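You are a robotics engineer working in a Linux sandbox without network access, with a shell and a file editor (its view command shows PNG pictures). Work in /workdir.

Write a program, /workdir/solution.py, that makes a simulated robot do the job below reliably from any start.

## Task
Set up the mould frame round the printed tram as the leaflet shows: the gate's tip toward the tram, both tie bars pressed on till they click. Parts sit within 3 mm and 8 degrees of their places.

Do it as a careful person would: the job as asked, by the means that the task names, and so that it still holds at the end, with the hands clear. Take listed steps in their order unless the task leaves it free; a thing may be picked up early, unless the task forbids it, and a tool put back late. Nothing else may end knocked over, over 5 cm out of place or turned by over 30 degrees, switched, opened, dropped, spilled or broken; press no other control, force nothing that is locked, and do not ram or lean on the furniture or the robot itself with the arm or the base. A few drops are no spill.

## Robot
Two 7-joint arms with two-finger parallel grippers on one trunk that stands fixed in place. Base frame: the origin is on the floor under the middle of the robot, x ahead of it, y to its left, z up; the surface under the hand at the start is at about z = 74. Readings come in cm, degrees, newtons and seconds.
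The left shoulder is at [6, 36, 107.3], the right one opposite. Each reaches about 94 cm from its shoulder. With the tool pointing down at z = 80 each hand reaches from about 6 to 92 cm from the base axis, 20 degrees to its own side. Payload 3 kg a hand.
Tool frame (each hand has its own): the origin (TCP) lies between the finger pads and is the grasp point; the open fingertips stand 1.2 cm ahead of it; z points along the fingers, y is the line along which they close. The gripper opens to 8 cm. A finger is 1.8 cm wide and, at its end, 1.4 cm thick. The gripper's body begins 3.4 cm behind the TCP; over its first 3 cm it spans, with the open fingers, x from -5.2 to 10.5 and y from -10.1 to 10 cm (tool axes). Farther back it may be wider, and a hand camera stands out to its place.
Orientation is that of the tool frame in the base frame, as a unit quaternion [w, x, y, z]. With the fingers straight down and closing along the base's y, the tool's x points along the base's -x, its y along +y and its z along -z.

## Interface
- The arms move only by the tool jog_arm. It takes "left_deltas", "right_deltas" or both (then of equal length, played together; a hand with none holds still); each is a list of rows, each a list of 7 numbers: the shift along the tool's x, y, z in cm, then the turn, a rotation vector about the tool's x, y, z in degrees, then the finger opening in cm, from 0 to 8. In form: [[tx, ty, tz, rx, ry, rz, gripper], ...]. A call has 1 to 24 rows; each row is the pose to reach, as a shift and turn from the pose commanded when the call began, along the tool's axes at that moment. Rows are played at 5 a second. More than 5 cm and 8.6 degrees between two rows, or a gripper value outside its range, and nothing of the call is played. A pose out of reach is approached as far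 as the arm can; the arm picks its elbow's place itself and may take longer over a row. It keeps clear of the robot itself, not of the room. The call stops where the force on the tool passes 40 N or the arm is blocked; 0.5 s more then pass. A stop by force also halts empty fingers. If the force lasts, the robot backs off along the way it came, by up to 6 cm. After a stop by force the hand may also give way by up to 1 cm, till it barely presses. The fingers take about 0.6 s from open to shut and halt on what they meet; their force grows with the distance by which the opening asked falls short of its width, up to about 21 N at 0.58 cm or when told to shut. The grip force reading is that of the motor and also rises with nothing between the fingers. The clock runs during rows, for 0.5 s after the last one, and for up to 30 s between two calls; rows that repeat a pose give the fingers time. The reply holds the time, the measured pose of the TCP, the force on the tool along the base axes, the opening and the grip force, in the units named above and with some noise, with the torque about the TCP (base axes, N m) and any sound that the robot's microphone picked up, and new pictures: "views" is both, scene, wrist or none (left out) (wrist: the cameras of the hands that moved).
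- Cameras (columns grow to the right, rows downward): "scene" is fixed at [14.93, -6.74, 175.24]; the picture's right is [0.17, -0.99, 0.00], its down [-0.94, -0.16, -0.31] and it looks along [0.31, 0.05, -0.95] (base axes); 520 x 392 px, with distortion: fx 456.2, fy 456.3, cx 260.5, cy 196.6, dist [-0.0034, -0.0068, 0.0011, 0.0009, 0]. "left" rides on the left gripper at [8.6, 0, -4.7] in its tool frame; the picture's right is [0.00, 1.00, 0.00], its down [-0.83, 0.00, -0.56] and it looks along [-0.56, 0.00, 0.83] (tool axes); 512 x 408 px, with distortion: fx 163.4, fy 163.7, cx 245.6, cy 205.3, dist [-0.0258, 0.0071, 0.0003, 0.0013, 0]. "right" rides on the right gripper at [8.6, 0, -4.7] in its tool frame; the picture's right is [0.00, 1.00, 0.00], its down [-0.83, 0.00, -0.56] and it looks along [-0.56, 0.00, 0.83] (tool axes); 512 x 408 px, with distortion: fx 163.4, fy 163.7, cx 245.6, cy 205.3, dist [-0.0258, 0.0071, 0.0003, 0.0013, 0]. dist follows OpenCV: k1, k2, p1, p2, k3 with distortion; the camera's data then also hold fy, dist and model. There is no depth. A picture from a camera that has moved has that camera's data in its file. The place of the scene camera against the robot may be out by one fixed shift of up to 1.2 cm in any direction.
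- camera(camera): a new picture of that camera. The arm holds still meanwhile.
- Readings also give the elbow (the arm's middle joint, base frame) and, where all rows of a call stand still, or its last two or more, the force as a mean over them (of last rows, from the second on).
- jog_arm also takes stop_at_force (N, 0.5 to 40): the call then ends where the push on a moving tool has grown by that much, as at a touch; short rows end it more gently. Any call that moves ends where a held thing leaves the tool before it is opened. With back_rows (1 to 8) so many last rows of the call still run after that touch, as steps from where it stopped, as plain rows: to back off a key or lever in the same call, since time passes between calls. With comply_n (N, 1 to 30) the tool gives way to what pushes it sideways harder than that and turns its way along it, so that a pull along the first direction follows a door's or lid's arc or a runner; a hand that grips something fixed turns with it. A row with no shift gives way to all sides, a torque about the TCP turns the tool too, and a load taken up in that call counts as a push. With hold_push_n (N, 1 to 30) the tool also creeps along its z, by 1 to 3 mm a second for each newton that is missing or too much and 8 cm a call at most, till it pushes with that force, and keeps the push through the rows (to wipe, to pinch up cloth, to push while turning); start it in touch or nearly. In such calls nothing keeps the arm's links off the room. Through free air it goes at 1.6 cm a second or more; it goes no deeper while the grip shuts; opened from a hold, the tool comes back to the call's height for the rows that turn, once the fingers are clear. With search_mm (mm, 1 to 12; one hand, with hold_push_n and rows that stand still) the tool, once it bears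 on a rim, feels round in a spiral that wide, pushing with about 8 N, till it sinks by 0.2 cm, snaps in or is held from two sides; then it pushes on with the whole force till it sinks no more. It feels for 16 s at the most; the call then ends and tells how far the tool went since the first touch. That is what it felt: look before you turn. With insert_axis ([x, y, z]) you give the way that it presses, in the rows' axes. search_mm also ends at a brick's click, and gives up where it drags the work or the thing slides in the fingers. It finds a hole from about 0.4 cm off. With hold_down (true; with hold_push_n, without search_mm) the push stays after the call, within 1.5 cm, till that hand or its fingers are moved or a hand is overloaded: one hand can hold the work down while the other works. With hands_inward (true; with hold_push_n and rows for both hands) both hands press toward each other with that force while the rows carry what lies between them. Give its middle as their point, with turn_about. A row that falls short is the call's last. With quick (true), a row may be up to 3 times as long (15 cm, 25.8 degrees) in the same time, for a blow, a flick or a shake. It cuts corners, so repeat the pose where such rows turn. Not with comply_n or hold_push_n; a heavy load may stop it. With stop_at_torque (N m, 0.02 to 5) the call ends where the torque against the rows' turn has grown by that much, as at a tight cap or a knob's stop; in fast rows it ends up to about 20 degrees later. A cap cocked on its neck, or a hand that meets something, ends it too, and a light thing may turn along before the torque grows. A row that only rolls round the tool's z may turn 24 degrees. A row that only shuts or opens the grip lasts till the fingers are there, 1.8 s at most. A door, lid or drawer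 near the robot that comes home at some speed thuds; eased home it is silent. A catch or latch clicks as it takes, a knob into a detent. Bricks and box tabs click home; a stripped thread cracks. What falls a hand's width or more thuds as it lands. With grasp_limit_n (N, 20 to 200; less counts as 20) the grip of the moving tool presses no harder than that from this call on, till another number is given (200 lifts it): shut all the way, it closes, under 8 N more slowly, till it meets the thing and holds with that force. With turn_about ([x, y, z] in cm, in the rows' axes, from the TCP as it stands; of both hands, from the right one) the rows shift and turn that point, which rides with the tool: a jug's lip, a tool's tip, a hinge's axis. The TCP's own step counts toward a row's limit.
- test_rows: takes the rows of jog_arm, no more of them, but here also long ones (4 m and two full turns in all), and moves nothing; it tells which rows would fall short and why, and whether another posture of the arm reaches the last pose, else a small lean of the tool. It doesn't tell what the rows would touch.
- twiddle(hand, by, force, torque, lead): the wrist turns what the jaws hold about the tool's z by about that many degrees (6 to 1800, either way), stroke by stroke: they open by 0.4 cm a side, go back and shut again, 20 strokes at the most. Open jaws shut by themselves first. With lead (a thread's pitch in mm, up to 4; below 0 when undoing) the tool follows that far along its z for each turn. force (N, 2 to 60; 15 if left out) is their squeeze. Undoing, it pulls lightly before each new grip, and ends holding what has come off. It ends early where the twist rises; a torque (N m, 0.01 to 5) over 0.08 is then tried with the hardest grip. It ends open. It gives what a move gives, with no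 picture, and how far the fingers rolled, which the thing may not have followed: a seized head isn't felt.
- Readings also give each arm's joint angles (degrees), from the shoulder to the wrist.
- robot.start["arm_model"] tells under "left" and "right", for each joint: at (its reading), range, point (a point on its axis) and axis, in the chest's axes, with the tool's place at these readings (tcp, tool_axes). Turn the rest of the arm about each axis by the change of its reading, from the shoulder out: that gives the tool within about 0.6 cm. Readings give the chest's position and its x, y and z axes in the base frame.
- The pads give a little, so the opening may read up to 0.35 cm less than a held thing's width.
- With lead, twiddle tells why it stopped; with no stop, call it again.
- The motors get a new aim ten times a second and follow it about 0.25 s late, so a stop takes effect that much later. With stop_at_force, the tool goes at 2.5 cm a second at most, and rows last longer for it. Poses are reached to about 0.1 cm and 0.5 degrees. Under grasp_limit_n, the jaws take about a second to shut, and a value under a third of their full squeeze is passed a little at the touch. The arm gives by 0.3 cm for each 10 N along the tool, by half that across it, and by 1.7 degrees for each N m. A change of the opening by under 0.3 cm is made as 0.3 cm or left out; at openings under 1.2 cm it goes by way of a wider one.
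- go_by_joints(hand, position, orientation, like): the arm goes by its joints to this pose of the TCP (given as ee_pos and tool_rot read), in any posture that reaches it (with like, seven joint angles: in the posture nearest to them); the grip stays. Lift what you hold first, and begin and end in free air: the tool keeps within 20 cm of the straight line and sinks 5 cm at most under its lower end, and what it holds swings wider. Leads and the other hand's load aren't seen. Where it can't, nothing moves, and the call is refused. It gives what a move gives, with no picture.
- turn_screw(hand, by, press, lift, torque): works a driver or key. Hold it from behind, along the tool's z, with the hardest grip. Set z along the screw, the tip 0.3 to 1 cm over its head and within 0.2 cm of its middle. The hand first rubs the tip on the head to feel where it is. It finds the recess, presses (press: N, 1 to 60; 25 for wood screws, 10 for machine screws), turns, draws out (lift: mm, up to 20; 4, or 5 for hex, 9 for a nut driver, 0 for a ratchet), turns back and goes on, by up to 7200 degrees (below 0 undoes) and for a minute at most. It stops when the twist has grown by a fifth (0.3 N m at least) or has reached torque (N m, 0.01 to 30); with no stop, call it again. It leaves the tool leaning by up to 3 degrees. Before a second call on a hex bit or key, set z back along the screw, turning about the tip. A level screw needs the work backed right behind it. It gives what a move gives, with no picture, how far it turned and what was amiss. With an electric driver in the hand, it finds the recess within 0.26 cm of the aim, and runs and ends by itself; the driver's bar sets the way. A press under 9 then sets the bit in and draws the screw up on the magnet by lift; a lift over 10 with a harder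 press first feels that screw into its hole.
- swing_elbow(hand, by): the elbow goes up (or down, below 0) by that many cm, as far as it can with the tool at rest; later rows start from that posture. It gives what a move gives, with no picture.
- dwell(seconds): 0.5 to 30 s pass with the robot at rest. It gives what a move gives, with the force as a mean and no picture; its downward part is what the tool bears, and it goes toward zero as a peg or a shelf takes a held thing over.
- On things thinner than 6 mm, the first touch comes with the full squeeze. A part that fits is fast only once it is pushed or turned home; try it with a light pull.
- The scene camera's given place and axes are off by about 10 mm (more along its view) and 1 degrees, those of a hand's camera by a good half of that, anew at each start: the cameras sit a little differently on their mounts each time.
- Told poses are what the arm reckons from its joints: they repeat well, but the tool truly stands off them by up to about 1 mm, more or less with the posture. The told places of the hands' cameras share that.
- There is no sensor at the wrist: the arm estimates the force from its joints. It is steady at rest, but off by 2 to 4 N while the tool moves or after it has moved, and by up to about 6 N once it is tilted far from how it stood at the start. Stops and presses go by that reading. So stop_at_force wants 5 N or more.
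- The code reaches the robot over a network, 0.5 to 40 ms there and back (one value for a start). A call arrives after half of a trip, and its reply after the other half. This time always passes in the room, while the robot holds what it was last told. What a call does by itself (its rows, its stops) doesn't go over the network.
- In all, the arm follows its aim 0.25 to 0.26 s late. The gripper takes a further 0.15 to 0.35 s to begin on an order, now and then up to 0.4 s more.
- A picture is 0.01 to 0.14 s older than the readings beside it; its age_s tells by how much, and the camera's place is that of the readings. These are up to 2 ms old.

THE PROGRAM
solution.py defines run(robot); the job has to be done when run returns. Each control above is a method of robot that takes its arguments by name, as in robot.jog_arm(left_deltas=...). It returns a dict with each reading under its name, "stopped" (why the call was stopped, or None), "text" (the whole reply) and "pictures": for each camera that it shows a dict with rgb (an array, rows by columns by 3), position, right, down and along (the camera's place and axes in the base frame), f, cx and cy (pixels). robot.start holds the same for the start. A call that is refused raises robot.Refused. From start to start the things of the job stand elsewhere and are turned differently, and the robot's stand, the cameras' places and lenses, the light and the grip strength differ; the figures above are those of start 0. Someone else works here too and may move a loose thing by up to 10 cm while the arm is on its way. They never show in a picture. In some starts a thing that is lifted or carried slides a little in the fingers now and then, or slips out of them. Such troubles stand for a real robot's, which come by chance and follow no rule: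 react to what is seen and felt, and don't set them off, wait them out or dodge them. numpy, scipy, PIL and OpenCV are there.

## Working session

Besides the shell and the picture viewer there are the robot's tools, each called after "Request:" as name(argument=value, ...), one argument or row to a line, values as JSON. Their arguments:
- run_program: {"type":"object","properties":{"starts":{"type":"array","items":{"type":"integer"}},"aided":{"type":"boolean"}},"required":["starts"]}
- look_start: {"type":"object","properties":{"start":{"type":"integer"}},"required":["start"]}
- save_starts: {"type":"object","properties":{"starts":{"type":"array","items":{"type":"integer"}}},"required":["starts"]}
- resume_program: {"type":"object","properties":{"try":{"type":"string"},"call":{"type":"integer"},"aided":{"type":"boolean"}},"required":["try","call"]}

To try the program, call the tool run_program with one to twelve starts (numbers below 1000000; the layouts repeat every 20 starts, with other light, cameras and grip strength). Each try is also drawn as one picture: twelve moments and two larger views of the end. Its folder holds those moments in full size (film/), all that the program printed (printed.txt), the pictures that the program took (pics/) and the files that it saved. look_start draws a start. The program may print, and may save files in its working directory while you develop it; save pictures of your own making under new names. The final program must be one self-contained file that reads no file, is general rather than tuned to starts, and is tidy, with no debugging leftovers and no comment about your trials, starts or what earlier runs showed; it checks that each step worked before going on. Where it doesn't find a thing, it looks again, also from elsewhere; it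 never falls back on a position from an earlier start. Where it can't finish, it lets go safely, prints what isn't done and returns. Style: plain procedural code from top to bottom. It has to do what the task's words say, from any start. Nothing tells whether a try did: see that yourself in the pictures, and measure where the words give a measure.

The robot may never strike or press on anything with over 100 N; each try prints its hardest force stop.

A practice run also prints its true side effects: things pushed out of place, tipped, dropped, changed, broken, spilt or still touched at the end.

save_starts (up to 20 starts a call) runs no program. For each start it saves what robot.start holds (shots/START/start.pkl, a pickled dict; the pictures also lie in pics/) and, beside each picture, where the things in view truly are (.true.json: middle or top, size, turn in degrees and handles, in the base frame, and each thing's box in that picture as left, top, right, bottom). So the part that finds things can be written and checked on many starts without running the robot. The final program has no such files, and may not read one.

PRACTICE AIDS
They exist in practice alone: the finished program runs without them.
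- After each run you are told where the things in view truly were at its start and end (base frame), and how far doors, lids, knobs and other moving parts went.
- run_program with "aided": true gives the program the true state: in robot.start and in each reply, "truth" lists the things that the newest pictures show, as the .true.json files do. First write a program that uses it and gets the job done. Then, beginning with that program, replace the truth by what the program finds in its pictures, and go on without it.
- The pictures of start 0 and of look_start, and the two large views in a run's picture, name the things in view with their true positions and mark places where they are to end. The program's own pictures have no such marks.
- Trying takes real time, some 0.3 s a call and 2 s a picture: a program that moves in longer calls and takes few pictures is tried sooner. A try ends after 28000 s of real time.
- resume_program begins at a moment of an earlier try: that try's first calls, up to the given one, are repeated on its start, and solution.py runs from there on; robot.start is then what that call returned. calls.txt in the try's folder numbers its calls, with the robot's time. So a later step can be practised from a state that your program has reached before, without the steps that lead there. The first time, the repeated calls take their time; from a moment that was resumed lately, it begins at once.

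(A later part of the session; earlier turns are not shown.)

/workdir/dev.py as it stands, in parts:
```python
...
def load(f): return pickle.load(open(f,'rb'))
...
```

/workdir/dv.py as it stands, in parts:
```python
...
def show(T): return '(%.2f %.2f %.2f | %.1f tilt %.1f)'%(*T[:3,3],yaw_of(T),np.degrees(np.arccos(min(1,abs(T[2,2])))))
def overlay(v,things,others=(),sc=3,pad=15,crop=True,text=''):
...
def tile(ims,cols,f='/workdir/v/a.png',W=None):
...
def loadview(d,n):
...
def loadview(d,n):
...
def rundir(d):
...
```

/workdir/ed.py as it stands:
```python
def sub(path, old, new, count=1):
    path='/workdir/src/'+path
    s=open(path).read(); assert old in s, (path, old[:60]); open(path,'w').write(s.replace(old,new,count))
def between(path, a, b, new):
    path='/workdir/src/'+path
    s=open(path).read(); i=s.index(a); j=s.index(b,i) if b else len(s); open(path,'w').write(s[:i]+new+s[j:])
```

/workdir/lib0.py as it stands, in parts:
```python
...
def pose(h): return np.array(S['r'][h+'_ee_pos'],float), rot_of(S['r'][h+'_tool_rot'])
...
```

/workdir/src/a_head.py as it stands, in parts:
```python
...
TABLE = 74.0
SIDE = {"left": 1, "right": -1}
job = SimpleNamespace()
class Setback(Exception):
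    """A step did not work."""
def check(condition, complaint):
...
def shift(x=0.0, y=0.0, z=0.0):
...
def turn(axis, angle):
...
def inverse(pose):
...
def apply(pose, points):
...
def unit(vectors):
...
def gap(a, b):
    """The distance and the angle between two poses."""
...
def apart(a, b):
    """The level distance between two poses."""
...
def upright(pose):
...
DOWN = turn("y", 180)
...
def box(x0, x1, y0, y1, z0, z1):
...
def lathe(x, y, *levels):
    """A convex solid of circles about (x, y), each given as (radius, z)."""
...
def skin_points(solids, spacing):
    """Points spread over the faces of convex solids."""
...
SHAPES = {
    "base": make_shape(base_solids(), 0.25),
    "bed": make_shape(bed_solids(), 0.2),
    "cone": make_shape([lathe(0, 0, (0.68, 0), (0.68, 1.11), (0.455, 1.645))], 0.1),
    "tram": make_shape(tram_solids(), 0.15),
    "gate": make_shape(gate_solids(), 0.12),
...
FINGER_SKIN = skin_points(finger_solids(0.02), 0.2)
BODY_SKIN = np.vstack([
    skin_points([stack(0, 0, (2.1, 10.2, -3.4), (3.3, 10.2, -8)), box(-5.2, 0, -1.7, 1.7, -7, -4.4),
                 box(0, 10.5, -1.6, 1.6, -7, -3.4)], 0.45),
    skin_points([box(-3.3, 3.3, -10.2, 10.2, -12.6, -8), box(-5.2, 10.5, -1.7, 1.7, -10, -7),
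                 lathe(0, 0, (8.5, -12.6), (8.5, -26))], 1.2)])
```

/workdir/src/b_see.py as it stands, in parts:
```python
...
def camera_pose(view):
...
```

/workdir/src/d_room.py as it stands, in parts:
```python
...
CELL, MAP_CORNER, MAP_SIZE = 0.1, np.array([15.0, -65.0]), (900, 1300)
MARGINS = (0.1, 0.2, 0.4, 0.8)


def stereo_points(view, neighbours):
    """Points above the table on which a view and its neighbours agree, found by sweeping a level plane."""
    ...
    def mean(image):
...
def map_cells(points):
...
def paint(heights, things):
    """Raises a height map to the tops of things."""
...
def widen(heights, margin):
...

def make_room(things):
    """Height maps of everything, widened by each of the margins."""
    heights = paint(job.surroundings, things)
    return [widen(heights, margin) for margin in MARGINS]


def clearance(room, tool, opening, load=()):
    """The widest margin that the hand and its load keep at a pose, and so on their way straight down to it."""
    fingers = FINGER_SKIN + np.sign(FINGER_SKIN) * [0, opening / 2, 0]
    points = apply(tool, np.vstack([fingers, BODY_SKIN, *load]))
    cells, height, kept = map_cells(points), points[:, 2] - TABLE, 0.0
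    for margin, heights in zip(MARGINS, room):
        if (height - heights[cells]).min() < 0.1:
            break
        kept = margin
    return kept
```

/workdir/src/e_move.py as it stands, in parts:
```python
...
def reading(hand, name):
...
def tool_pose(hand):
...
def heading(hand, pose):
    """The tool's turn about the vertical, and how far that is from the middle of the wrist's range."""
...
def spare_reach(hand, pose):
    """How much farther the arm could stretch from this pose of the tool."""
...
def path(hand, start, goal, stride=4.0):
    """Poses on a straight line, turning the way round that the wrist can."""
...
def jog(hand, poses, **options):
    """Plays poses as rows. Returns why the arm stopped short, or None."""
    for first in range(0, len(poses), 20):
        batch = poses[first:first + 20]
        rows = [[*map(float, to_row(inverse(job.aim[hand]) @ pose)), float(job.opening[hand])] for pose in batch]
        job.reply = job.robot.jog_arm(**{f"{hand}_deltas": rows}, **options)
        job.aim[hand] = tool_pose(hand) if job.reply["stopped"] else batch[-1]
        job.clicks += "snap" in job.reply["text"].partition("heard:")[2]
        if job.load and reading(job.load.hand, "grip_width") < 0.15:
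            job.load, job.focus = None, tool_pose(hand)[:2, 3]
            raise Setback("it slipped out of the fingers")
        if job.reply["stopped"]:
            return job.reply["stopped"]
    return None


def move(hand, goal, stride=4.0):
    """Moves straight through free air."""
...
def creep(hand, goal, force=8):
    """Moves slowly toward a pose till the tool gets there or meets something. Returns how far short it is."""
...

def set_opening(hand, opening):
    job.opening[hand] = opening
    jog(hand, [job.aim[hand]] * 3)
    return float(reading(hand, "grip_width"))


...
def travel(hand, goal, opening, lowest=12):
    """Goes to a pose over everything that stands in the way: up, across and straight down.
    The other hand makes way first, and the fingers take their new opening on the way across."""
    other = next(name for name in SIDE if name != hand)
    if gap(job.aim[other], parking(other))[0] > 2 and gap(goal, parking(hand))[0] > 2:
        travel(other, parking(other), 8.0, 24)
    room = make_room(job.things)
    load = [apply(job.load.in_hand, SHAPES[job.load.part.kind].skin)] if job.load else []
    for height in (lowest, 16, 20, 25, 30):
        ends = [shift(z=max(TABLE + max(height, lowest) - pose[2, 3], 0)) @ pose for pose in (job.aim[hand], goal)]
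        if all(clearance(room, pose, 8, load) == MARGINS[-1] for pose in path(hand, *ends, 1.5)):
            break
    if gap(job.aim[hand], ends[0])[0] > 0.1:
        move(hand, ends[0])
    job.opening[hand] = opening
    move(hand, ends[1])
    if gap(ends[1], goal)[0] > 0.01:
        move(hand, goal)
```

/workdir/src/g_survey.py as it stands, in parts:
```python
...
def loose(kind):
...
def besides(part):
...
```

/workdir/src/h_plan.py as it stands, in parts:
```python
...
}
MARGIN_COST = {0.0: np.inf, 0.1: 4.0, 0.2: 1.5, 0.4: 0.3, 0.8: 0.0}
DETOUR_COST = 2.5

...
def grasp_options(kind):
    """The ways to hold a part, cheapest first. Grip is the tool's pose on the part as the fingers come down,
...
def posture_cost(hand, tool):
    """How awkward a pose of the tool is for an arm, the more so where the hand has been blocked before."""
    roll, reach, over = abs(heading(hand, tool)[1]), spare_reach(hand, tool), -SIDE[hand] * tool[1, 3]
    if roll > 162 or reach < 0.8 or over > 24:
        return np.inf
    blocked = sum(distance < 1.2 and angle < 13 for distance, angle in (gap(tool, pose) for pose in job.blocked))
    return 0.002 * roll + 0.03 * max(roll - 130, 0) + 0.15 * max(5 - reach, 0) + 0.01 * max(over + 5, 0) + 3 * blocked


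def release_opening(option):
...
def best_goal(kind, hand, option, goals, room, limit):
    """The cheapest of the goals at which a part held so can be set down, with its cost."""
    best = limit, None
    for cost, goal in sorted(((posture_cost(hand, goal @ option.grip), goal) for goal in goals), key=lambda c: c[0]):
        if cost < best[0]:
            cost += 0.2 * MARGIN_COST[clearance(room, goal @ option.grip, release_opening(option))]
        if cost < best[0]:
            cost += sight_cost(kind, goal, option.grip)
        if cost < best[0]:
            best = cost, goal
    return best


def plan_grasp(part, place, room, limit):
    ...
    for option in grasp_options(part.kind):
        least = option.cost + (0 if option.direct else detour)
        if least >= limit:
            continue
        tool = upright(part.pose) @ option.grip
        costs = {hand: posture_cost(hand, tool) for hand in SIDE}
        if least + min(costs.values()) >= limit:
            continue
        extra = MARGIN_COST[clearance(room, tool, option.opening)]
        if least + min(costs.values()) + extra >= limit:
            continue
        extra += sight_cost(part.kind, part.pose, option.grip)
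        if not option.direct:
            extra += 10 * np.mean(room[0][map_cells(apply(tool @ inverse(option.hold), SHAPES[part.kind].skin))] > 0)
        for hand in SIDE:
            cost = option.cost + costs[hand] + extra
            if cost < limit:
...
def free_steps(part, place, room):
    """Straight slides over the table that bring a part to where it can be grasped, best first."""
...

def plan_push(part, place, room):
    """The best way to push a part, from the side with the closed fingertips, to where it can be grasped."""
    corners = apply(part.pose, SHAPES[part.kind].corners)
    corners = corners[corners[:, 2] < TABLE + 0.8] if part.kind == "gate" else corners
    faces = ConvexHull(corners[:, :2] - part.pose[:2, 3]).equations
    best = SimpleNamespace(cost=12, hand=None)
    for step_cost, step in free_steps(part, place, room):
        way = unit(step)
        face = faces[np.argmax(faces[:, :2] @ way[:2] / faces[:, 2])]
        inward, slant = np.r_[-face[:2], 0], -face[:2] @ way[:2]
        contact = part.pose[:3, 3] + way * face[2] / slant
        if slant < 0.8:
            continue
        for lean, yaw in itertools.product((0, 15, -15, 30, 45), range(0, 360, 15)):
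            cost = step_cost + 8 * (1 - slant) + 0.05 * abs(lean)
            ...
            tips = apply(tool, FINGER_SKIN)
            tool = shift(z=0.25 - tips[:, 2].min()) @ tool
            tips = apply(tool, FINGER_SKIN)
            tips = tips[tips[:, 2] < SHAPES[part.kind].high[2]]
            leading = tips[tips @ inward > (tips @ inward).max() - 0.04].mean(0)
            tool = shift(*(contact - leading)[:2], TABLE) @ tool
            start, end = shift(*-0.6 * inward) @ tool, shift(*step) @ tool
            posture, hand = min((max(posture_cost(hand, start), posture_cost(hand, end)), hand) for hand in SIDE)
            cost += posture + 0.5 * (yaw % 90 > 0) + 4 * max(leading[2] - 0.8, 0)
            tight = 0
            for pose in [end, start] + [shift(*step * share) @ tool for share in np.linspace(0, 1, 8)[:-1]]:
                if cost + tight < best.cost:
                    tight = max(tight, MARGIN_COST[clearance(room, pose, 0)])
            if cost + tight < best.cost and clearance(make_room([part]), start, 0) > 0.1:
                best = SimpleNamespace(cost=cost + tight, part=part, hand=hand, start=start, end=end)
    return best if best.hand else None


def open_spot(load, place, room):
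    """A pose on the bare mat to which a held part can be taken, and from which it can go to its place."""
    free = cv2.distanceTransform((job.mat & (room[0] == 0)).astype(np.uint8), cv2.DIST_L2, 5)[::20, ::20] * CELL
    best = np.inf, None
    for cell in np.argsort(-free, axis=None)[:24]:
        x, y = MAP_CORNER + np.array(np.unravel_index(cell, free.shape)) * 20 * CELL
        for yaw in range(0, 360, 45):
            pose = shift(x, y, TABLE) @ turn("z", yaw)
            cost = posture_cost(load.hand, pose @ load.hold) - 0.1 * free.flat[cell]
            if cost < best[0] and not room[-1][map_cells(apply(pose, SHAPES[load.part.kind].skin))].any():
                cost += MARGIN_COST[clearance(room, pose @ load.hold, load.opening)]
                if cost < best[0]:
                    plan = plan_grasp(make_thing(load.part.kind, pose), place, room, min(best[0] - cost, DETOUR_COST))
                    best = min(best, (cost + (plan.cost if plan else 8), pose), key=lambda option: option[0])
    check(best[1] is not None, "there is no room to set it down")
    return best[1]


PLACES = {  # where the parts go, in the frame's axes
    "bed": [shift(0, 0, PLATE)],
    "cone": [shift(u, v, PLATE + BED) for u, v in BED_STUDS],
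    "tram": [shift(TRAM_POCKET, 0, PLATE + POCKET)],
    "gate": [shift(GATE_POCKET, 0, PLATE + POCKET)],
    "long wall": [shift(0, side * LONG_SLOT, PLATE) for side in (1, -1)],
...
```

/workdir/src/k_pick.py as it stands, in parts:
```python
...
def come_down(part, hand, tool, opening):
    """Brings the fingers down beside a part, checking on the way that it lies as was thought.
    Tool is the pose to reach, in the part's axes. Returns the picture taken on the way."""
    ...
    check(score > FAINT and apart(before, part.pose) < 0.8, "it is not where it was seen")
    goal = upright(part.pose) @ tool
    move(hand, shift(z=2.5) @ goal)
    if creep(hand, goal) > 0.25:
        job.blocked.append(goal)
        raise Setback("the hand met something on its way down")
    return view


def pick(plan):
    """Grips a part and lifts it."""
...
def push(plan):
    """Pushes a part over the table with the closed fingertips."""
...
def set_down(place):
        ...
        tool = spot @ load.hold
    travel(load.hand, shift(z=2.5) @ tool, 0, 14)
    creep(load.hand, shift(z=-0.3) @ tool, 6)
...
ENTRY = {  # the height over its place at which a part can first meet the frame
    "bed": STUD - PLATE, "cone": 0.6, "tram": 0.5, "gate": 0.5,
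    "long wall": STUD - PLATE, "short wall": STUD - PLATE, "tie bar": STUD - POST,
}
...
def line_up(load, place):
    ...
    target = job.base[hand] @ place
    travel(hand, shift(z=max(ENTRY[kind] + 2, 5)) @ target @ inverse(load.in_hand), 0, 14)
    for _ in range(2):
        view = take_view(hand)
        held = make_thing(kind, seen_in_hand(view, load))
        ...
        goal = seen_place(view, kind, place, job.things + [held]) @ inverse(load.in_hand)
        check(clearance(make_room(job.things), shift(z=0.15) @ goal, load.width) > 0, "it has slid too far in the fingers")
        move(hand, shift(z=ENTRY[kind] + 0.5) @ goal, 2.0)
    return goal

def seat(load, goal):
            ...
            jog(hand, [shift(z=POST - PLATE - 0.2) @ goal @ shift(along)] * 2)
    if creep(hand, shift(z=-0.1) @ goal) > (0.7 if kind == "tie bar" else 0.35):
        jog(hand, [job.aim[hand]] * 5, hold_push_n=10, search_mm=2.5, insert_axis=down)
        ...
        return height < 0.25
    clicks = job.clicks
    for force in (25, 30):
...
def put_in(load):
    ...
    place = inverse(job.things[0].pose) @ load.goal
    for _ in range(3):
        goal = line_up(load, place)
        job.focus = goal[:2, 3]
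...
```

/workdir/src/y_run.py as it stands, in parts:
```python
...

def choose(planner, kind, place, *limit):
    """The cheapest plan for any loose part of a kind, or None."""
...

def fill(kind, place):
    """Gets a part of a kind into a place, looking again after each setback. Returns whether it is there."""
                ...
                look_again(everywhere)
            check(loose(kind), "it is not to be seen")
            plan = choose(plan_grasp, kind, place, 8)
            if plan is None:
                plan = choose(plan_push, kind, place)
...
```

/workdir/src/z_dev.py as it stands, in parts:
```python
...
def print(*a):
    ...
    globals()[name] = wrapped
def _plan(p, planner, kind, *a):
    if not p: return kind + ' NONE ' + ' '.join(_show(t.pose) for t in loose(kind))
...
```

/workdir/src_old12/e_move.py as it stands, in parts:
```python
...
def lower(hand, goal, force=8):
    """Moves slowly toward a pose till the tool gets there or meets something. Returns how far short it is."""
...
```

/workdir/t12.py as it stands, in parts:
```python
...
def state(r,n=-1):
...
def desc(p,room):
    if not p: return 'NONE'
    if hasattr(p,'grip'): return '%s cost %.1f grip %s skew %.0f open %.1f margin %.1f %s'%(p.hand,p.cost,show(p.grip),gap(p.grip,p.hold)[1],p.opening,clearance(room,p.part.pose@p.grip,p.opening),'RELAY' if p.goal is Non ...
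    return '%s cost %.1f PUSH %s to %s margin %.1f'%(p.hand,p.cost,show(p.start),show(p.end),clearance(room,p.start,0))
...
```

View /workdir/v/a.png

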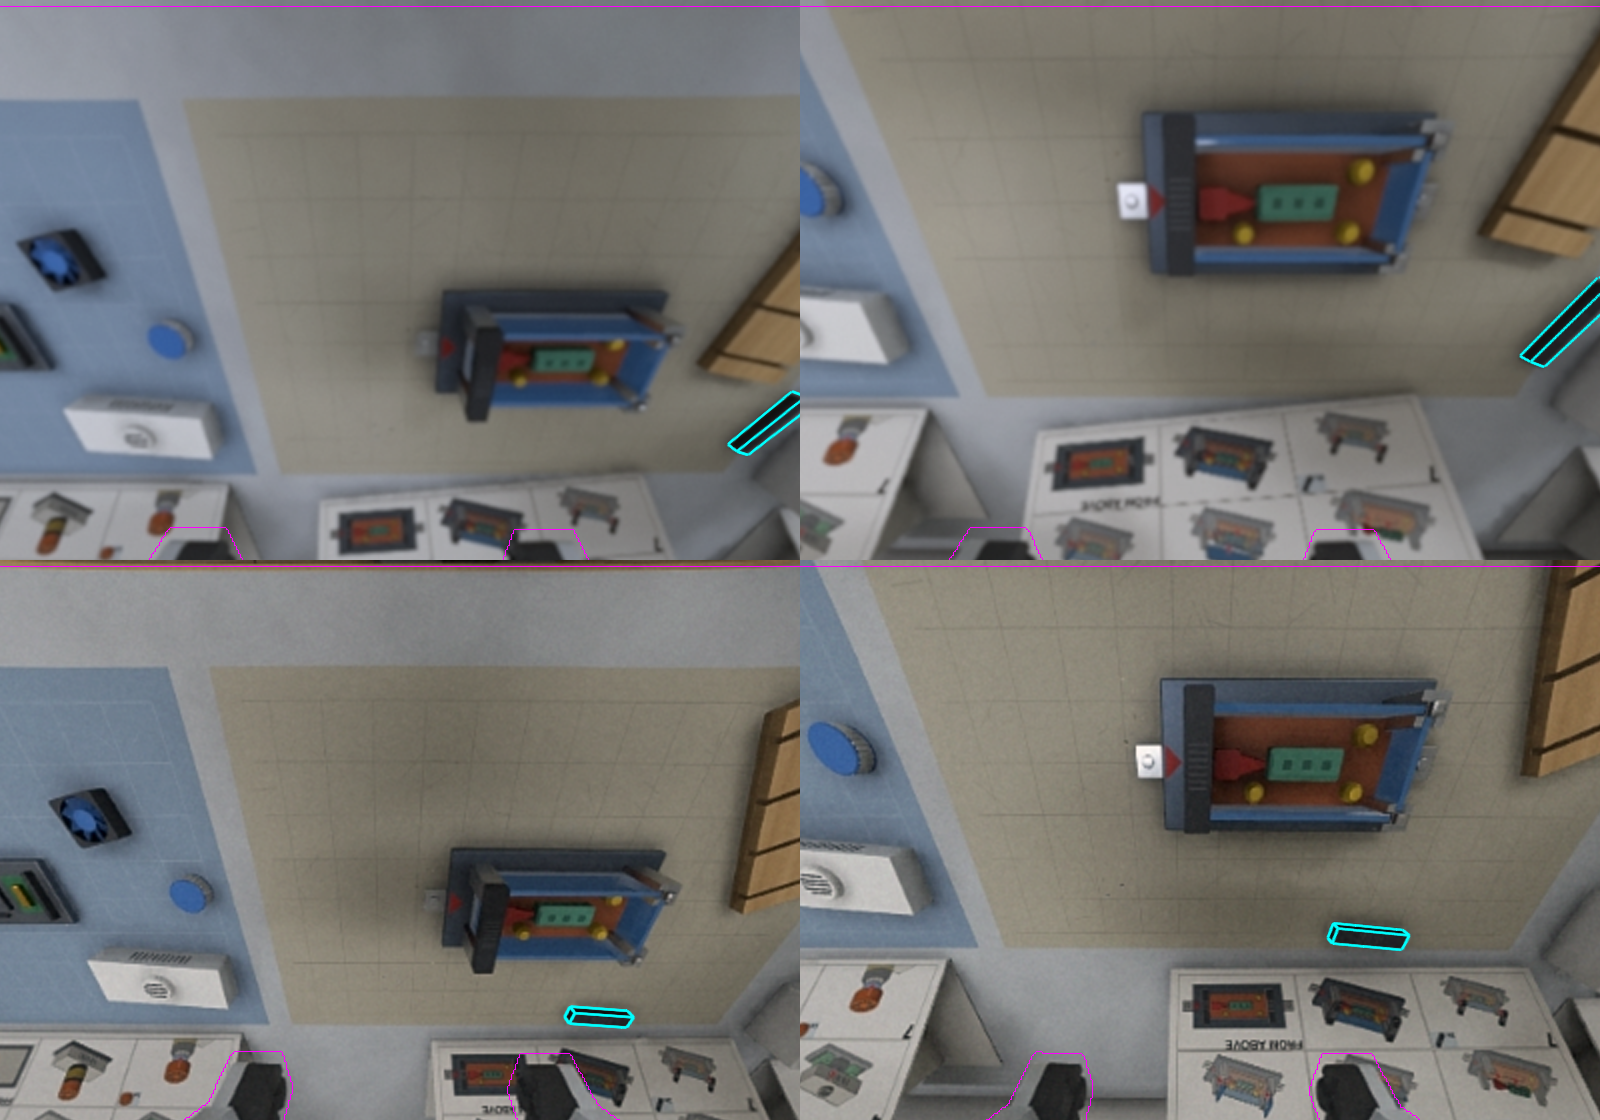

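```bash
cd /workdir && cat > t13.py <<'E'
from t12 import *
ims=[]
state('013_start25'); d=rundir('013_start25')
fs=[loadview(d,k) for k in range(len(glob.glob(d+'/view*.pkl')))]
fs=sorted([v for v in fs if v.hand=='left'],key=lambda v:np.linalg.norm(camera_pose(v)[:3,3]-[58,40,102]))[:2]
for v in fs: ims.append(overlay(v,loose('tie bar'),sc=3,crop=False)[200:1000,400:1300]); print(v.n,show(v.tool))
tile(ims,2)
H=job.surroundings
for x in range(78,56,-2): print(x,' '.join('%4.0f'%H[map_cells(np.array([x,y,0.]))] for y in range(52,33,-1)))
print('  ',' '.join('%4d'%y for y in range(52,33,-1)))
E
python t13.py
```

```text
99 (54.03 26.09 86.50 | 79.4 tilt 0.2)
136 (62.75 27.19 99.99 | -179.7 tilt 0.3)
78    0    0    0    0    0    0    3    3    0    0    0    0    0    0    0    0    0    0    0
76    0    0    0    0    0    0    0    0    0    0    0    0    2    2    2    0    0    0    0
74    0    0    0    0    0    0    0    0    0    0    0    0    2    2    2    0    0    0    0
72    0    0    0    0    0    0    0    0    0    0    0   16   16   12    3    3    0    0    0
70    0    0    7    0    0    0    0    0    0   16   16   16   16   16    7    2    2    0    0
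68    0    8    8    7    7    0    0    0    0   16   16   16   16   16    8    2    0    0    0
66    8    8    8    8    8    8    7    7    7    7   16   16   16   16    8    2    0    0    0
64    7    7    7    7    7    7    7    7    7    7   10   10   16   16    8    3    0    0    0
62    0    0    0    2    2    3    2    2    2    0    0    0    0    0    2    0    0    0    0
60    0    0    0    0    0    0    0    0    2    0    0    0    0    0    0    0    0    0    0
58    0    0    0    0    0    0    0    0    0    0    0    0    0    0    0    0    0    0    0
     52   51   50   49   48   47   46   45   44   43   42   41   40   39   38   37   36   35   34
```

View /workdir/v/a.png

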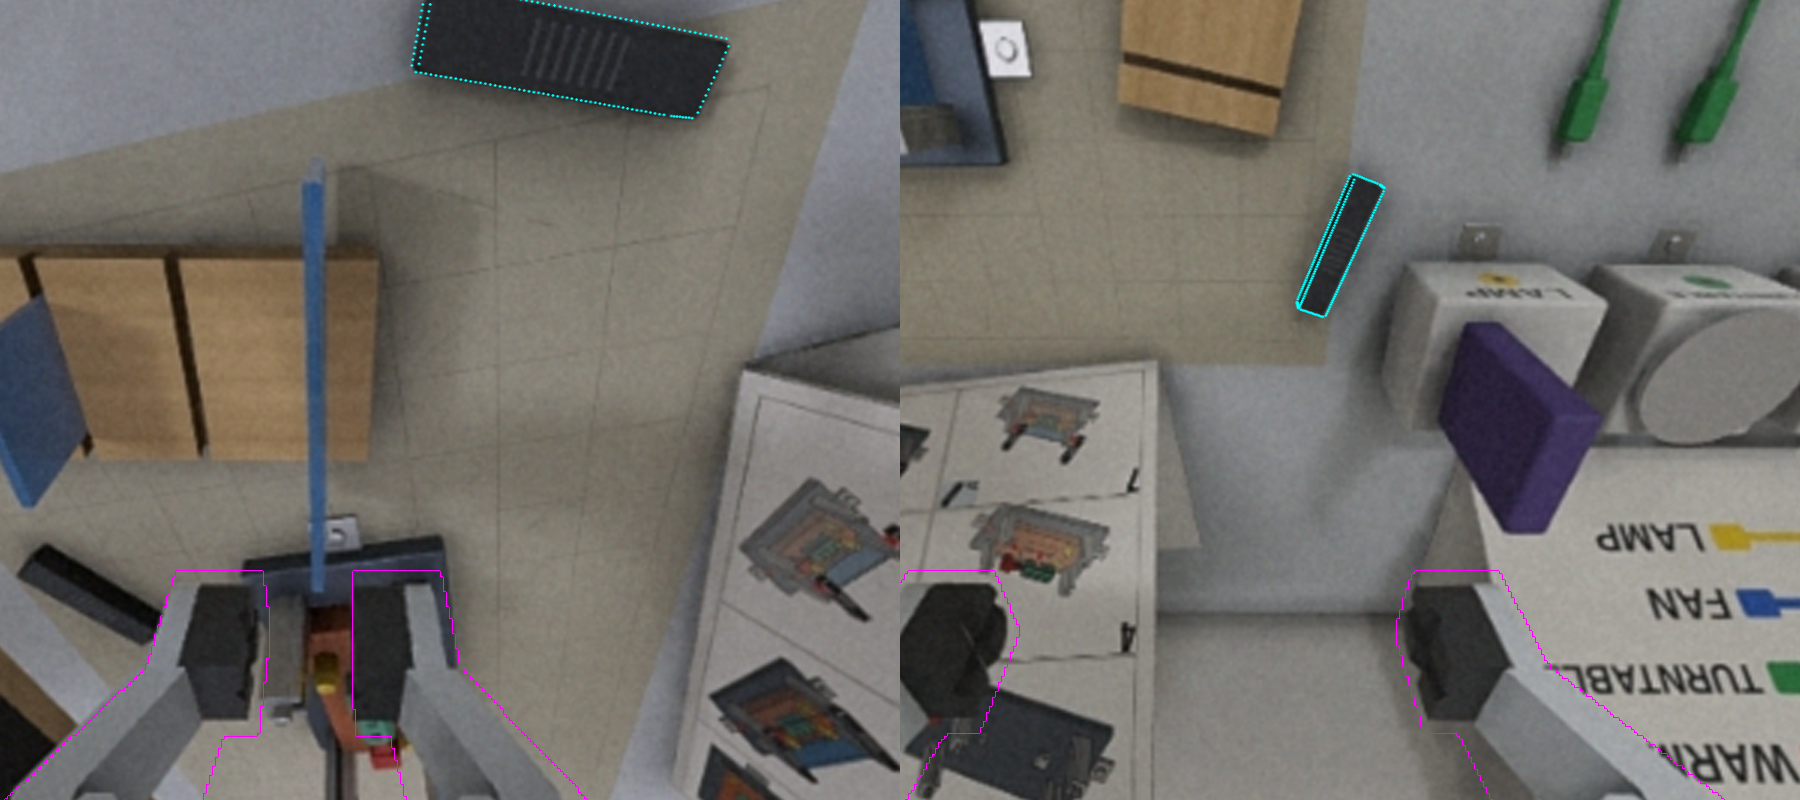

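```bash
cd /workdir && cat > t14.py <<'E'
from t12 import *
state('013_start25'); part=loose('tie bar')[0]; room=make_room(besides(part))
res=[]
for o in grasp_options('tie bar'):
    tool=upright(part.pose)@o.grip
    fingers = FINGER_SKIN + np.sign(FINGER_SKIN) * [0, o.opening / 2, 0]; L=np.vstack([fingers,BODY_SKIN]); P=apply(tool,L)
    h=P[:,2]-TABLE-room[0][map_cells(P)]
    res.append((int((h<0.1).sum()),o.cost,show(o.grip),round(gap(o.grip,o.hold)[1]),posture_cost('left',tool),heading('left',tool)[1],L[h.argmin()],P[h.argmin()],h.min()))
res.sort(key=lambda r:(r[0],r[1]))
for r in [r for r in res if r[4]<99][:8]: print(r)
for r in res[:6]: print(r)
E
python t14.py | sed 's/np.float64//g'
```

```text
(2, 5.0, '(3.10 -0.00 1.60 | 45.0 tilt 10.0)', 45, (0.1464342220332447), (73.21711101662234), array([ -8.26,   1.83, -12.6 ]), array([63.96, 39.19, 89.46]), (-0.5175793076603696))
(2, 5.6, '(3.10 -0.00 1.90 | 45.0 tilt 10.0)', 45, (0.1464342220332447), (73.21711101662234), array([ -8.26,   1.83, -12.6 ]), array([63.96, 39.19, 89.76]), (-0.21757930766035827))
(2, 5.6000000000000005, '(3.10 -0.00 1.60 | 45.0 tilt 10.0)', 45, (0.1464342220332447), (73.21711101662234), array([ -8.26,   1.83, -12.6 ]), array([63.96, 39.19, 89.46]), (-0.5175793076603696))
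(2, 6.199999999999999, '(3.10 -0.00 1.90 | 45.0 tilt 10.0)', 45, (0.1464342220332447), (73.21711101662234), array([ -8.26,   1.83, -12.6 ]), array([63.96, 39.19, 89.76]), (-0.21757930766035827))
(2, 7.7, '(3.10 0.00 1.90 | -135.0 tilt 40.0)', 45, (0.21356577796675538), (-106.78288898337769), array([10.5, -1.6, -3.4]), array([63.99, 38.94, 85.27]), (-4.509094935840466))
(2, 8.3, '(3.10 0.00 1.90 | -135.0 tilt 40.0)', 45, (0.21356577796675538), (-106.78288898337769), array([10.5, -1.6, -3.4]), array([63.99, 38.94, 85.27]), (-4.509094935840466))
(3, 4.4, '(3.10 -0.00 1.60 | 30.0 tilt 10.0)', 30, (0.11643422203324462), (58.21711101662231), array([ -7.55,   3.54, -12.6 ]), array([63.89, 39.41, 89.34]), (-0.6404576190659697))
(3, 5.0, '(3.10 -0.00 1.90 | 30.0 tilt 10.0)', 30, (0.11643422203324462), (58.21711101662231), array([ -7.55,   3.54, -12.6 ]), array([63.89, 39.41, 89.64]), (-0.3404576190659583))
(2, 5.0, '(3.10 -0.00 1.60 | 45.0 tilt 10.0)', 45, (0.1464342220332447), (73.21711101662234), array([ -8.26,   1.83, -12.6 ]), array([63.96, 39.19, 89.46]), (-0.5175793076603696))
(2, 5.6, '(3.10 -0.00 1.90 | 45.0 tilt 10.0)', 45, (0.1464342220332447), (73.21711101662234), array([ -8.26,   1.83, -12.6 ]), array([63.96, 39.19, 89.76]), (-0.21757930766035827))
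(2, 5.6000000000000005, '(3.10 -0.00 1.60 | 45.0 tilt 10.0)', 45, (0.1464342220332447), (73.21711101662234), array([ -8.26,   1.83, -12.6 ]), array([63.96, 39.19, 89.46]), (-0.5175793076603696))
(2, 6.199999999999999, '(3.10 -0.00 1.90 | 45.0 tilt 10.0)', 45, (0.1464342220332447), (73.21711101662234), array([ -8.26,   1.83, -12.6 ]), array([63.96, 39.19, 89.76]), (-0.21757930766035827))
(2, 7.7, '(3.10 0.00 1.90 | -135.0 tilt 40.0)', 45, (0.21356577796675538), (-106.78288898337769), array([10.5, -1.6, -3.4]), array([63.99, 38.94, 85.27]), (-4.509094935840466))
(2, 8.3, '(3.10 0.00 1.90 | -135.0 tilt 40.0)', 45, (0.21356577796675538), (-106.78288898337769), array([10.5, -1.6, -3.4]), array([63.99, 38.94, 85.27]), (-4.509094935840466))
```

```bash
cd /workdir && cat > t14.py <<'E'
from t12 import *
def worst(room,tool,op=0):
    L=np.vstack([FINGER_SKIN + np.sign(FINGER_SKIN) * [0, op / 2, 0],BODY_SKIN]); P=apply(tool,L)
    h=P[:,2]-TABLE-room[0][map_cells(P)]
    return int((h<0.1).sum()),L[h.argmin()],P[h.argmin()],round(float(h.min()),2)
for r in ('013_start25','013_start23'):
  state(r); part=loose('tie bar')[0]; room=make_room(besides(part)); place=PLACES['tie bar'][1]
  corners = apply(part.pose, SHAPES[part.kind].corners); faces = ConvexHull(corners[:, :2] - part.pose[:2, 3]).equations
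  res=[]
  for step_cost, step in free_steps(part, place, room)[:6]:
        way = unit(step)
        face = faces[np.argmax(faces[:, :2] @ way[:2] / faces[:, 2])]
        inward, slant = np.r_[-face[:2], 0], -face[:2] @ way[:2]
        contact = part.pose[:3, 3] + way * face[2] / slant
        print(step,'slant',slant,contact)
        if slant < 0.8: continue
        for lean, yaw in itertools.product((0, 15, -15, 30, 45), range(0, 360, 15)):
            tool = turn("z", np.degrees(np.arctan2(inward[1], inward[0])) + yaw) @ turn("y", lean) @ DOWN
            tips = apply(tool, FINGER_SKIN)
            tool = shift(z=0.25 - tips[:, 2].min()) @ tool
            tips = apply(tool, FINGER_SKIN)
            tips = tips[tips[:, 2] < SHAPES[part.kind].high[2]]
            leading = tips[tips @ inward > (tips @ inward).max() - 0.04].mean(0)
            tool = shift(*(contact - leading)[:2], TABLE) @ tool
            start, end = shift(*-0.6 * inward) @ tool, shift(*step) @ tool
            posture, hand = min((max(posture_cost(hand, start), posture_cost(hand, end)), hand) for hand in SIDE)
            res.append((worst(room,start),worst(room,end)[0],lean,yaw,round(posture,1),round(spare_reach('left',start),1),round(heading('left',start)[1]),round(leading[2],1),step[:2]))
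  res.sort(key=lambda r:r[0][0]+r[1])
  for q in res[:5]+[q for q in res if q[4]<99][:5]: print(q)
E
python t14.py | sed 's/np.float64//g;s/array//g'; python - <<'E'
import cv2,numpy as np
a=cv2.imread('/workdir/runs/013_start25/film/07_'+[f for f in __import__('os').listdir('/workdir/runs/013_start25/film') if f.startswith('07')][0][3:]); print(a.shape)
E
ls runs/013_start25/film runs/013_start25 | grep -v view
```

```text
[-6.76  1.81  0.  ] slant 0.9986166876458952 [66.36 32.85 74.02]
[-7.  0.  0.] slant 0.3091470124351756 [65.36 33.9  74.02]
[-1.81 -6.76  0.  ] slant 0.9986223704630004 [62.68 34.77 74.02]
[ 2.46 -9.18  0.  ] slant 0.8385961013534621 [62.17 34.93 74.02]
[-0.  -9.5  0. ] slant 0.9510142610404985 [62.44 34.84 74.02]
[-5.  0.  0.] slant 0.3091470124351756 [65.36 33.9  74.02]
((6, ([  3.3 , -10.2 ,  -9.97]), ([78.2 , 25.11, 84.42]), -4.56), 0, -15, 285, (0.5), (16.7), 136, (0.7), ([-6.76,  1.81]))
((29, ([ 1.21, -8.03, -3.4 ]), ([63.22, 38.28, 78.99]), -2.52), 19, 45, 45, (0.2), (24.2), -104, (1.3), ([-6.76,  1.81]))
((55, ([  3.3, -10.2,  -8. ]), ([76.38, 24.02, 82.52]), -5.8), 0, -15, 270, (0.2), (18.1), 121, (0.8), ([-6.76,  1.81]))
((29, ([ -8.5,   0. , -12.6]), ([68.78, 40.18, 88.05]), -2.14), 27, 0, 285, (0.5), (17.1), 136, (0.3), ([-6.76,  1.81]))
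((90, ([ 1.65, -8.9 , -3.4 ]), ([63.84, 39.58, 79.51]), -10.47), 2, 30, 45, (0.2), (23.3), -104, (1.1), ([-6.76,  1.81]))
((6, ([  3.3 , -10.2 ,  -9.97]), ([78.2 , 25.11, 84.42]), -4.56), 0, -15, 285, (0.5), (16.7), 136, (0.7), ([-6.76,  1.81]))
((29, ([ 1.21, -8.03, -3.4 ]), ([63.22, 38.28, 78.99]), -2.52), 19, 45, 45, (0.2), (24.2), -104, (1.3), ([-6.76,  1.81]))
((55, ([  3.3, -10.2,  -8. ]), ([76.38, 24.02, 82.52]), -5.8), 0, -15, 270, (0.2), (18.1), 121, (0.8), ([-6.76,  1.81]))
((29, ([ -8.5,   0. , -12.6]), ([68.78, 40.18, 88.05]), -2.14), 27, 0, 285, (0.5), (17.1), 136, (0.3), ([-6.76,  1.81]))
((90, ([ 1.65, -8.9 , -3.4 ]), ([63.84, 39.58, 79.51]), -10.47), 2, 30, 45, (0.2), (23.3), -104, (1.1), ([-6.76,  1.81]))
[-5.  0.  0.] slant 0.9945037490925365 [74.83 11.62 73.9 ]
[-4.83  1.29  0.  ] slant 0.9877154605700211 [74.8  11.38 73.9 ]
[-7.  0.  0.] slant 0.9945037490925365 [74.83 11.62 73.9 ]
[-6.76  1.81  0.  ] slant 0.9877154605700209 [74.8  11.38 73.9 ]
[-6.06  3.5   0.  ] slant 0.9136159956866341 [74.78 11.12 73.9 ]
[-4.95  4.95  0.  ] slant 0.7772551105190225 [74.74 10.8  73.9 ]
((291, ([-0.26, -0.01,  1.2 ]), ([76.75, 11.17, 74.55]), -2.59), 0, -15, 180, (0.1), (9.6), 58, (1.2), ([-4.83,  1.29]))
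((291, ([-0.26, -0.01,  1.2 ]), ([76.75, 11.17, 74.55]), -2.59), 0, -15, 180, (0.1), (9.6), 58, (1.2), ([-6.76,  1.81]))
((294, ([-0.26, -0.01,  1.2 ]), ([76.73, 10.91, 74.55]), -2.59), 0, -15, 180, (0.1), (9.6), 59, (1.2), ([-6.06,  3.5 ]))
((289, ([-0.64, -0.01,  1.2 ]), ([76.58, 11.2 , 74.43]), -2.71), 6, 45, 0, (0.2), (13.5), -122, (1.3), ([-4.83,  1.29]))
((292, ([-0.64, -0.01,  1.2 ]), ([76.61, 11.44, 74.43]), -2.71), 7, 45, 0, (0.2), (13.6), -122, (1.3), ([-5.,  0.]))
((291, ([-0.26, -0.01,  1.2 ]), ([76.75, 11.17, 74.55]), -2.59), 0, -15, 180, (0.1), (9.6), 58, (1.2), ([-4.83,  1.29]))
((291, ([-0.26, -0.01,  1.2 ]), ([76.75, 11.17, 74.55]), -2.59), 0, -15, 180, (0.1), (9.6), 58, (1.2), ([-6.76,  1.81]))
((294, ([-0.26, -0.01,  1.2 ]), ([76.73, 10.91, 74.55]), -2.59), 0, -15, 180, (0.1), (9.6), 59, (1.2), ([-6.06,  3.5 ]))
((289, ([-0.64, -0.01,  1.2 ]), ([76.58, 11.2 , 74.43]), -2.71), 6, 45, 0, (0.2), (13.5), -122, (1.3), ([-4.83,  1.29]))
((292, ([-0.64, -0.01,  1.2 ]), ([76.61, 11.44, 74.43]), -2.71), 7, 45, 0, (0.2), (13.6), -122, (1.3), ([-5.,  0.]))
(400, 640, 3)
runs/013_start25:
calls.txt
film
film.png
fits.pkl
job.pkl
log.txt
maps.npz
pics
printed.txt
raw.txt
solution.py

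runs/013_start25/film:
00_0s.png
01_24s.png
02_65s.png
03_107s.png
04_134s.png
05_169s.png
06_241s.png
07_304s.png
08_376s.png
09_465s.png
10_655s.png
11_765s.png
```

```bash
cd /workdir && python - <<'E'
import cv2,numpy as np
d='/workdir/runs/013_start25/film/'
ims=[cv2.imread(d+f) for f in ('00_0s.png','05_169s.png','08_376s.png','09_465s.png')]
ims=[cv2.resize(i,None,fx=1.4,fy=1.4,interpolation=cv2.INTER_CUBIC) for i in ims]
cv2.imwrite('v/a.png',np.vstack([np.hstack(ims[:2]),np.hstack(ims[2:])]))
E
```

```text
(no output)
```

View /workdir/v/a.png

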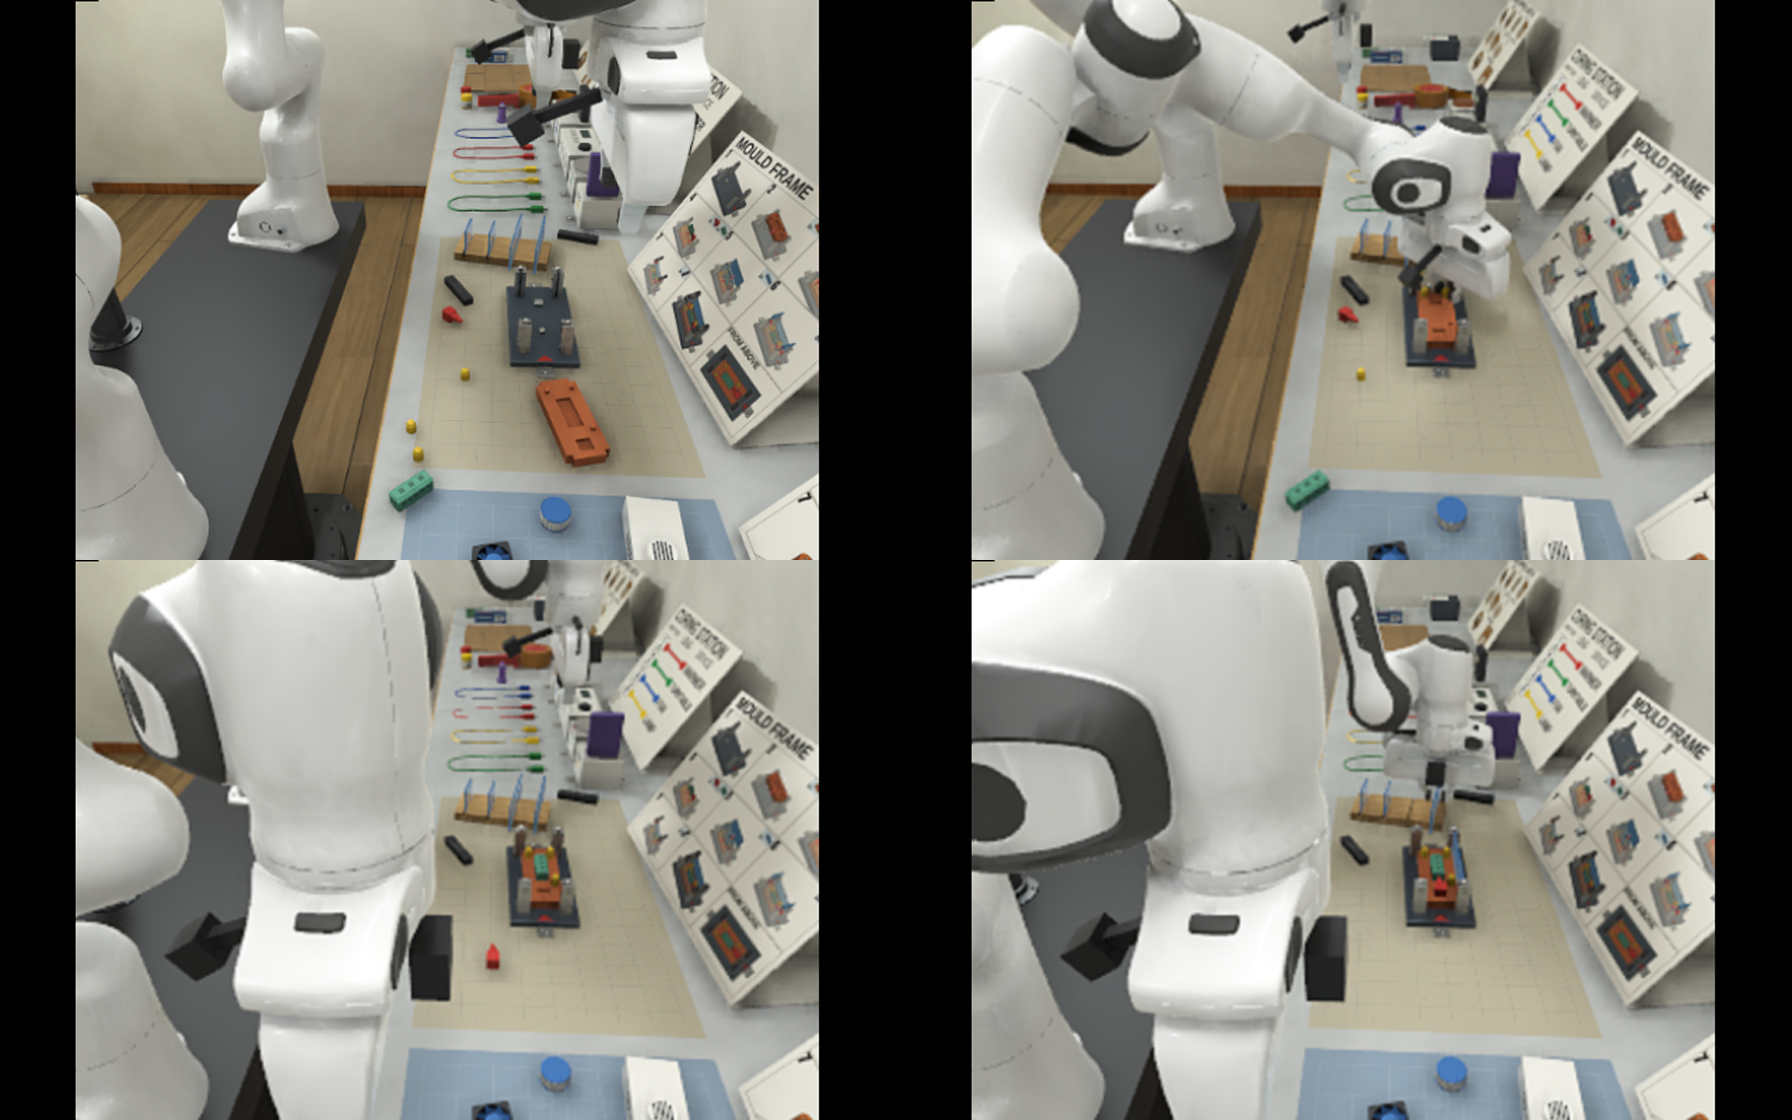

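```bash
cd /workdir && python - <<'E'
from ed import *
sub('a_head.py','''    skin_points([box(-3.3, 3.3, -10.2, 10.2, -12.6, -8), box(-5.2, 10.5, -1.7, 1.7, -10, -7),
                 lathe(0, 0, (8.5, -12.6), (8.5, -26))], 1.2)])''','''    skin_points([box(-3.3, 3.3, -10.2, 10.2, -12.6, -8), box(-5.2, 10.5, -1.7, 1.7, -10, -7),
                 box(-4.4, 4.4, -9, 9, -19, -12.6), lathe(0, 0, (5.6, -12.6), (6.5, -26))], 1.2)])''')
sub('d_room.py','''MARGINS = (0.1, 0.2, 0.4, 0.8)
''','''MARGINS = (0.1, 0.2, 0.4, 0.8)
SQUEEZE = 6.5  # the cost of going by the bare surroundings, whose map is about 1 cm too wide
CROWDING = (SQUEEZE, 4.0, 1.5, 0.3, 0.0)
''')
between('d_room.py','def make_room',None,'''def make_room(things):
    """Height maps of everything: a bare one, then one widened by each of the margins."""
    bare = paint(-widen(-job.surroundings, 1.0), things)
    heights = paint(job.surroundings, things)
    return [widen(bare, MARGINS[0])] + [widen(heights, margin) for margin in MARGINS]


def crowding(room, tool, opening, load=()):
    """The cost of how close the hand and its load come to anything at a pose, or on the way straight down to it."""
    fingers = FINGER_SKIN + np.sign(FINGER_SKIN) * [0, opening / 2, 0]
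    points = apply(tool, np.vstack([fingers, BODY_SKIN, *load]))
    cells, height, least = map_cells(points), points[:, 2] - TABLE, np.inf
    for cost, heights in zip(CROWDING, room):
        if (height - heights[cells]).min() < 0.1:
            break
        least = cost
    return least


''')
sub('e_move.py','''        if job.load and reading(job.load.hand, "grip_width") < 0.15:''','''        if job.load and (reading(job.load.hand, "grip_width") < 0.15 or "left the tool" in job.reply["text"]):''')
between('e_move.py','    for height in (lowest, 16',None,'''    for height in np.arange(lowest, 32, 2):
        ends = [shift(z=max(TABLE + height - pose[2, 3], 0)) @ pose for pose in (job.aim[hand], goal)]
        if not any(crowding(room, shift(z=-1.5) @ pose, 8, load) for pose in path(hand, *ends, 1.5)):
            break
    if gap(job.aim[hand], ends[0])[0] > 0.1:
        move(hand, ends[0])
    job.opening[hand] = opening
    move(hand, ends[1])
    if crowding(room, goal, opening) >= SQUEEZE:
        lower(hand, goal)
    elif gap(ends[1], goal)[0] > 0.01:
        move(hand, goal)


''')
sub('e_move.py','''def set_opening''','''def lower(hand, goal):
    """Creeps down to a pose that should be free."""
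    if creep(hand, goal) > 0.25:
        job.blocked.append(goal)
        raise Setback("the hand met something on its way down")


def set_opening''')
p='h_plan.py'
sub(p,'''MARGIN_COST = {0.0: np.inf, 0.1: 4.0, 0.2: 1.5, 0.4: 0.3, 0.8: 0.0}
''','')
sub(p,'''    blocked = sum(distance < 1.2 and angle < 13 for distance, angle in (gap(tool, pose) for pose in job.blocked))
''','''    blocked = sum(apart(tool, pose) < 1.2 and gap(tool, pose)[1] < 13 for pose in job.blocked)
''')
sub(p,'MARGIN_COST[clearance(room, goal @ option.grip, release_opening(option))]','crowding(room, goal @ option.grip, release_opening(option))')
sub(p,'MARGIN_COST[clearance(room, tool, option.opening)]','crowding(room, tool, option.opening)')
sub(p,'MARGIN_COST[clearance(room, pose, 0)]','crowding(room, pose, 0)')
sub(p,'MARGIN_COST[clearance(room, pose @ load.hold, load.opening)]','crowding(room, pose @ load.hold, load.opening)')
sub(p,'if cost + tight < best.cost and clearance(make_room([part]), start, 0) > 0.1:','if cost + tight < best.cost and crowding(beside_part, start, 0) < np.inf:')
sub(p,'''    best = SimpleNamespace(cost=12, hand=None)
''','''    best, beside_part = SimpleNamespace(cost=limit, hand=None), make_room([part])
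''')
sub(p,'def plan_push(part, place, room):','def plan_push(part, place, room, limit):')
sub(p,'shift(z=0.25 - tips[:, 2].min())','shift(z=0.4 - tips[:, 2].min())')
sub(p,'shift(*-0.6 * inward) @ tool','shift(*-0.35 * inward) @ tool')
sub(p,'4 * max(leading[2] - 0.8, 0)','3 * max(leading[2] - 0.8, 0)')
sub(p,'(job.mat & (room[0] == 0))','(job.mat & (room[1] == 0))')
p='k_pick.py'
between(p,'    goal = upright(part.pose) @ tool\n','    return view','''    goal = upright(part.pose) @ tool
    move(hand, shift(z=7) @ goal)
    lower(hand, goal)
''')
sub(p,'travel(load.hand, shift(z=2.5) @ tool, 0, 14)','travel(load.hand, shift(z=2.5) @ tool, 0, 6)')
sub(p,'@ target @ inverse(load.in_hand), 0, 14)','@ target @ inverse(load.in_hand), 0, 10)')
between(p,'        check(clearance(make_room','    return goal','''        move(hand, shift(z=job.aim[hand][2, 3] - goal[2, 3]) @ goal)
        creep(hand, shift(z=ENTRY[kind] + 0.5) @ goal)
''')
between(p,'    if creep(hand, shift(z=-0.1) @ goal)','    clicks = job.clicks','''    if creep(hand, shift(z=-0.15) @ goal) > 0.42:
        jog(hand, [job.aim[hand]] * 5, hold_push_n=10, search_mm=2.5, insert_axis=down)
        job.aim[hand] = tool_pose(hand)
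    height = tool_pose(hand)[2, 3] - goal[2, 3]
    if kind != "tie bar":
        return height < (1.0 if "wall" in kind else 0.28)
''')
sub(p,'''    for _ in range(3):
        goal = line_up''','''    for _ in range(2):
        goal = line_up''')
p='y_run.py'
between(p,'def choose','def fill','''def choose(kind, place):
    """The cheapest plan for any loose part of a kind: a grasp or, where that is awkward, a push. None if there is none."""
    best = None
    for planner in (plan_grasp, plan_push):
        for part in loose(kind):
            best = planner(part, place, make_room(besides(part)), best.cost if best else 20) or best
        if best and best.cost < 7:
            break
    return best


''')
between(p,'            plan = choose(plan_grasp','            pick(plan)','''            plan = choose(kind, place)
            check(plan, "there is no room for the hand beside it")
            if hasattr(plan, "end"):
                push(plan)
                continue
''')
sub(p,'''            check(loose(kind), "it is not to be seen")
''','''            check(loose(kind), "it is not to be seen")
            job.focus = loose(kind)[0].pose[:2, 3]
''')
sub('z_dev.py','def _plan(p, planner, kind, *a):','def _plan(p, kind, *a):')
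E
grep -n "clearance\|MARGIN_COST" src/*.py; sed -i 's/clearance(/crowding(/g' t12.py; cat >> t12.py <<'E'
        t=time.time(); print('  ',desc(plan_push(part,place,room,20),room),'%.0fs'%(time.time()-t))
E
sed -i '/for dy in/d;/steps/d' t12.py; python t12.py 013_start23 013_start25 012_start12
```

```text
013_start23 (73.92 11.62 73.90 | 84.0 tilt 1.9) left cost 12.8 grip (0.00 0.00 1.60 | 135.0 tilt 10.0) skew 45 open 5.4 margin inf RELAY 1s
   left cost 10.8 PUSH (75.93 11.50 75.79 | 174.0 tilt 15.0) to (70.59 11.54 75.79 | 174.0 tilt 15.0) margin 6.5 8s
013_start25 (62.44 33.90 74.02 | 162.0 tilt 0.9) left cost 10.3 grip (-2.00 0.00 1.60 | -45.0 tilt 30.0) skew 45 open 6.0 margin inf RELAY 1s
   left cost 9.4 PUSH (68.10 31.77 75.60 | -93.0 tilt 0.0) to (61.00 33.69 75.60 | -93.0 tilt 0.0) margin 4.0 7s
012_start12 (61.35 26.01 73.89 | 5.0 tilt 0.2) left cost 0.8 grip (0.00 0.00 1.60 | 180.0 tilt 0.0) skew 0 open 3.2 margin 0.0  0s
   left cost 1.9 PUSH (61.76 28.82 75.60 | 125.0 tilt 0.0) to (62.31 26.54 75.60 | 125.0 tilt 0.0) margin 0.0 5s
```

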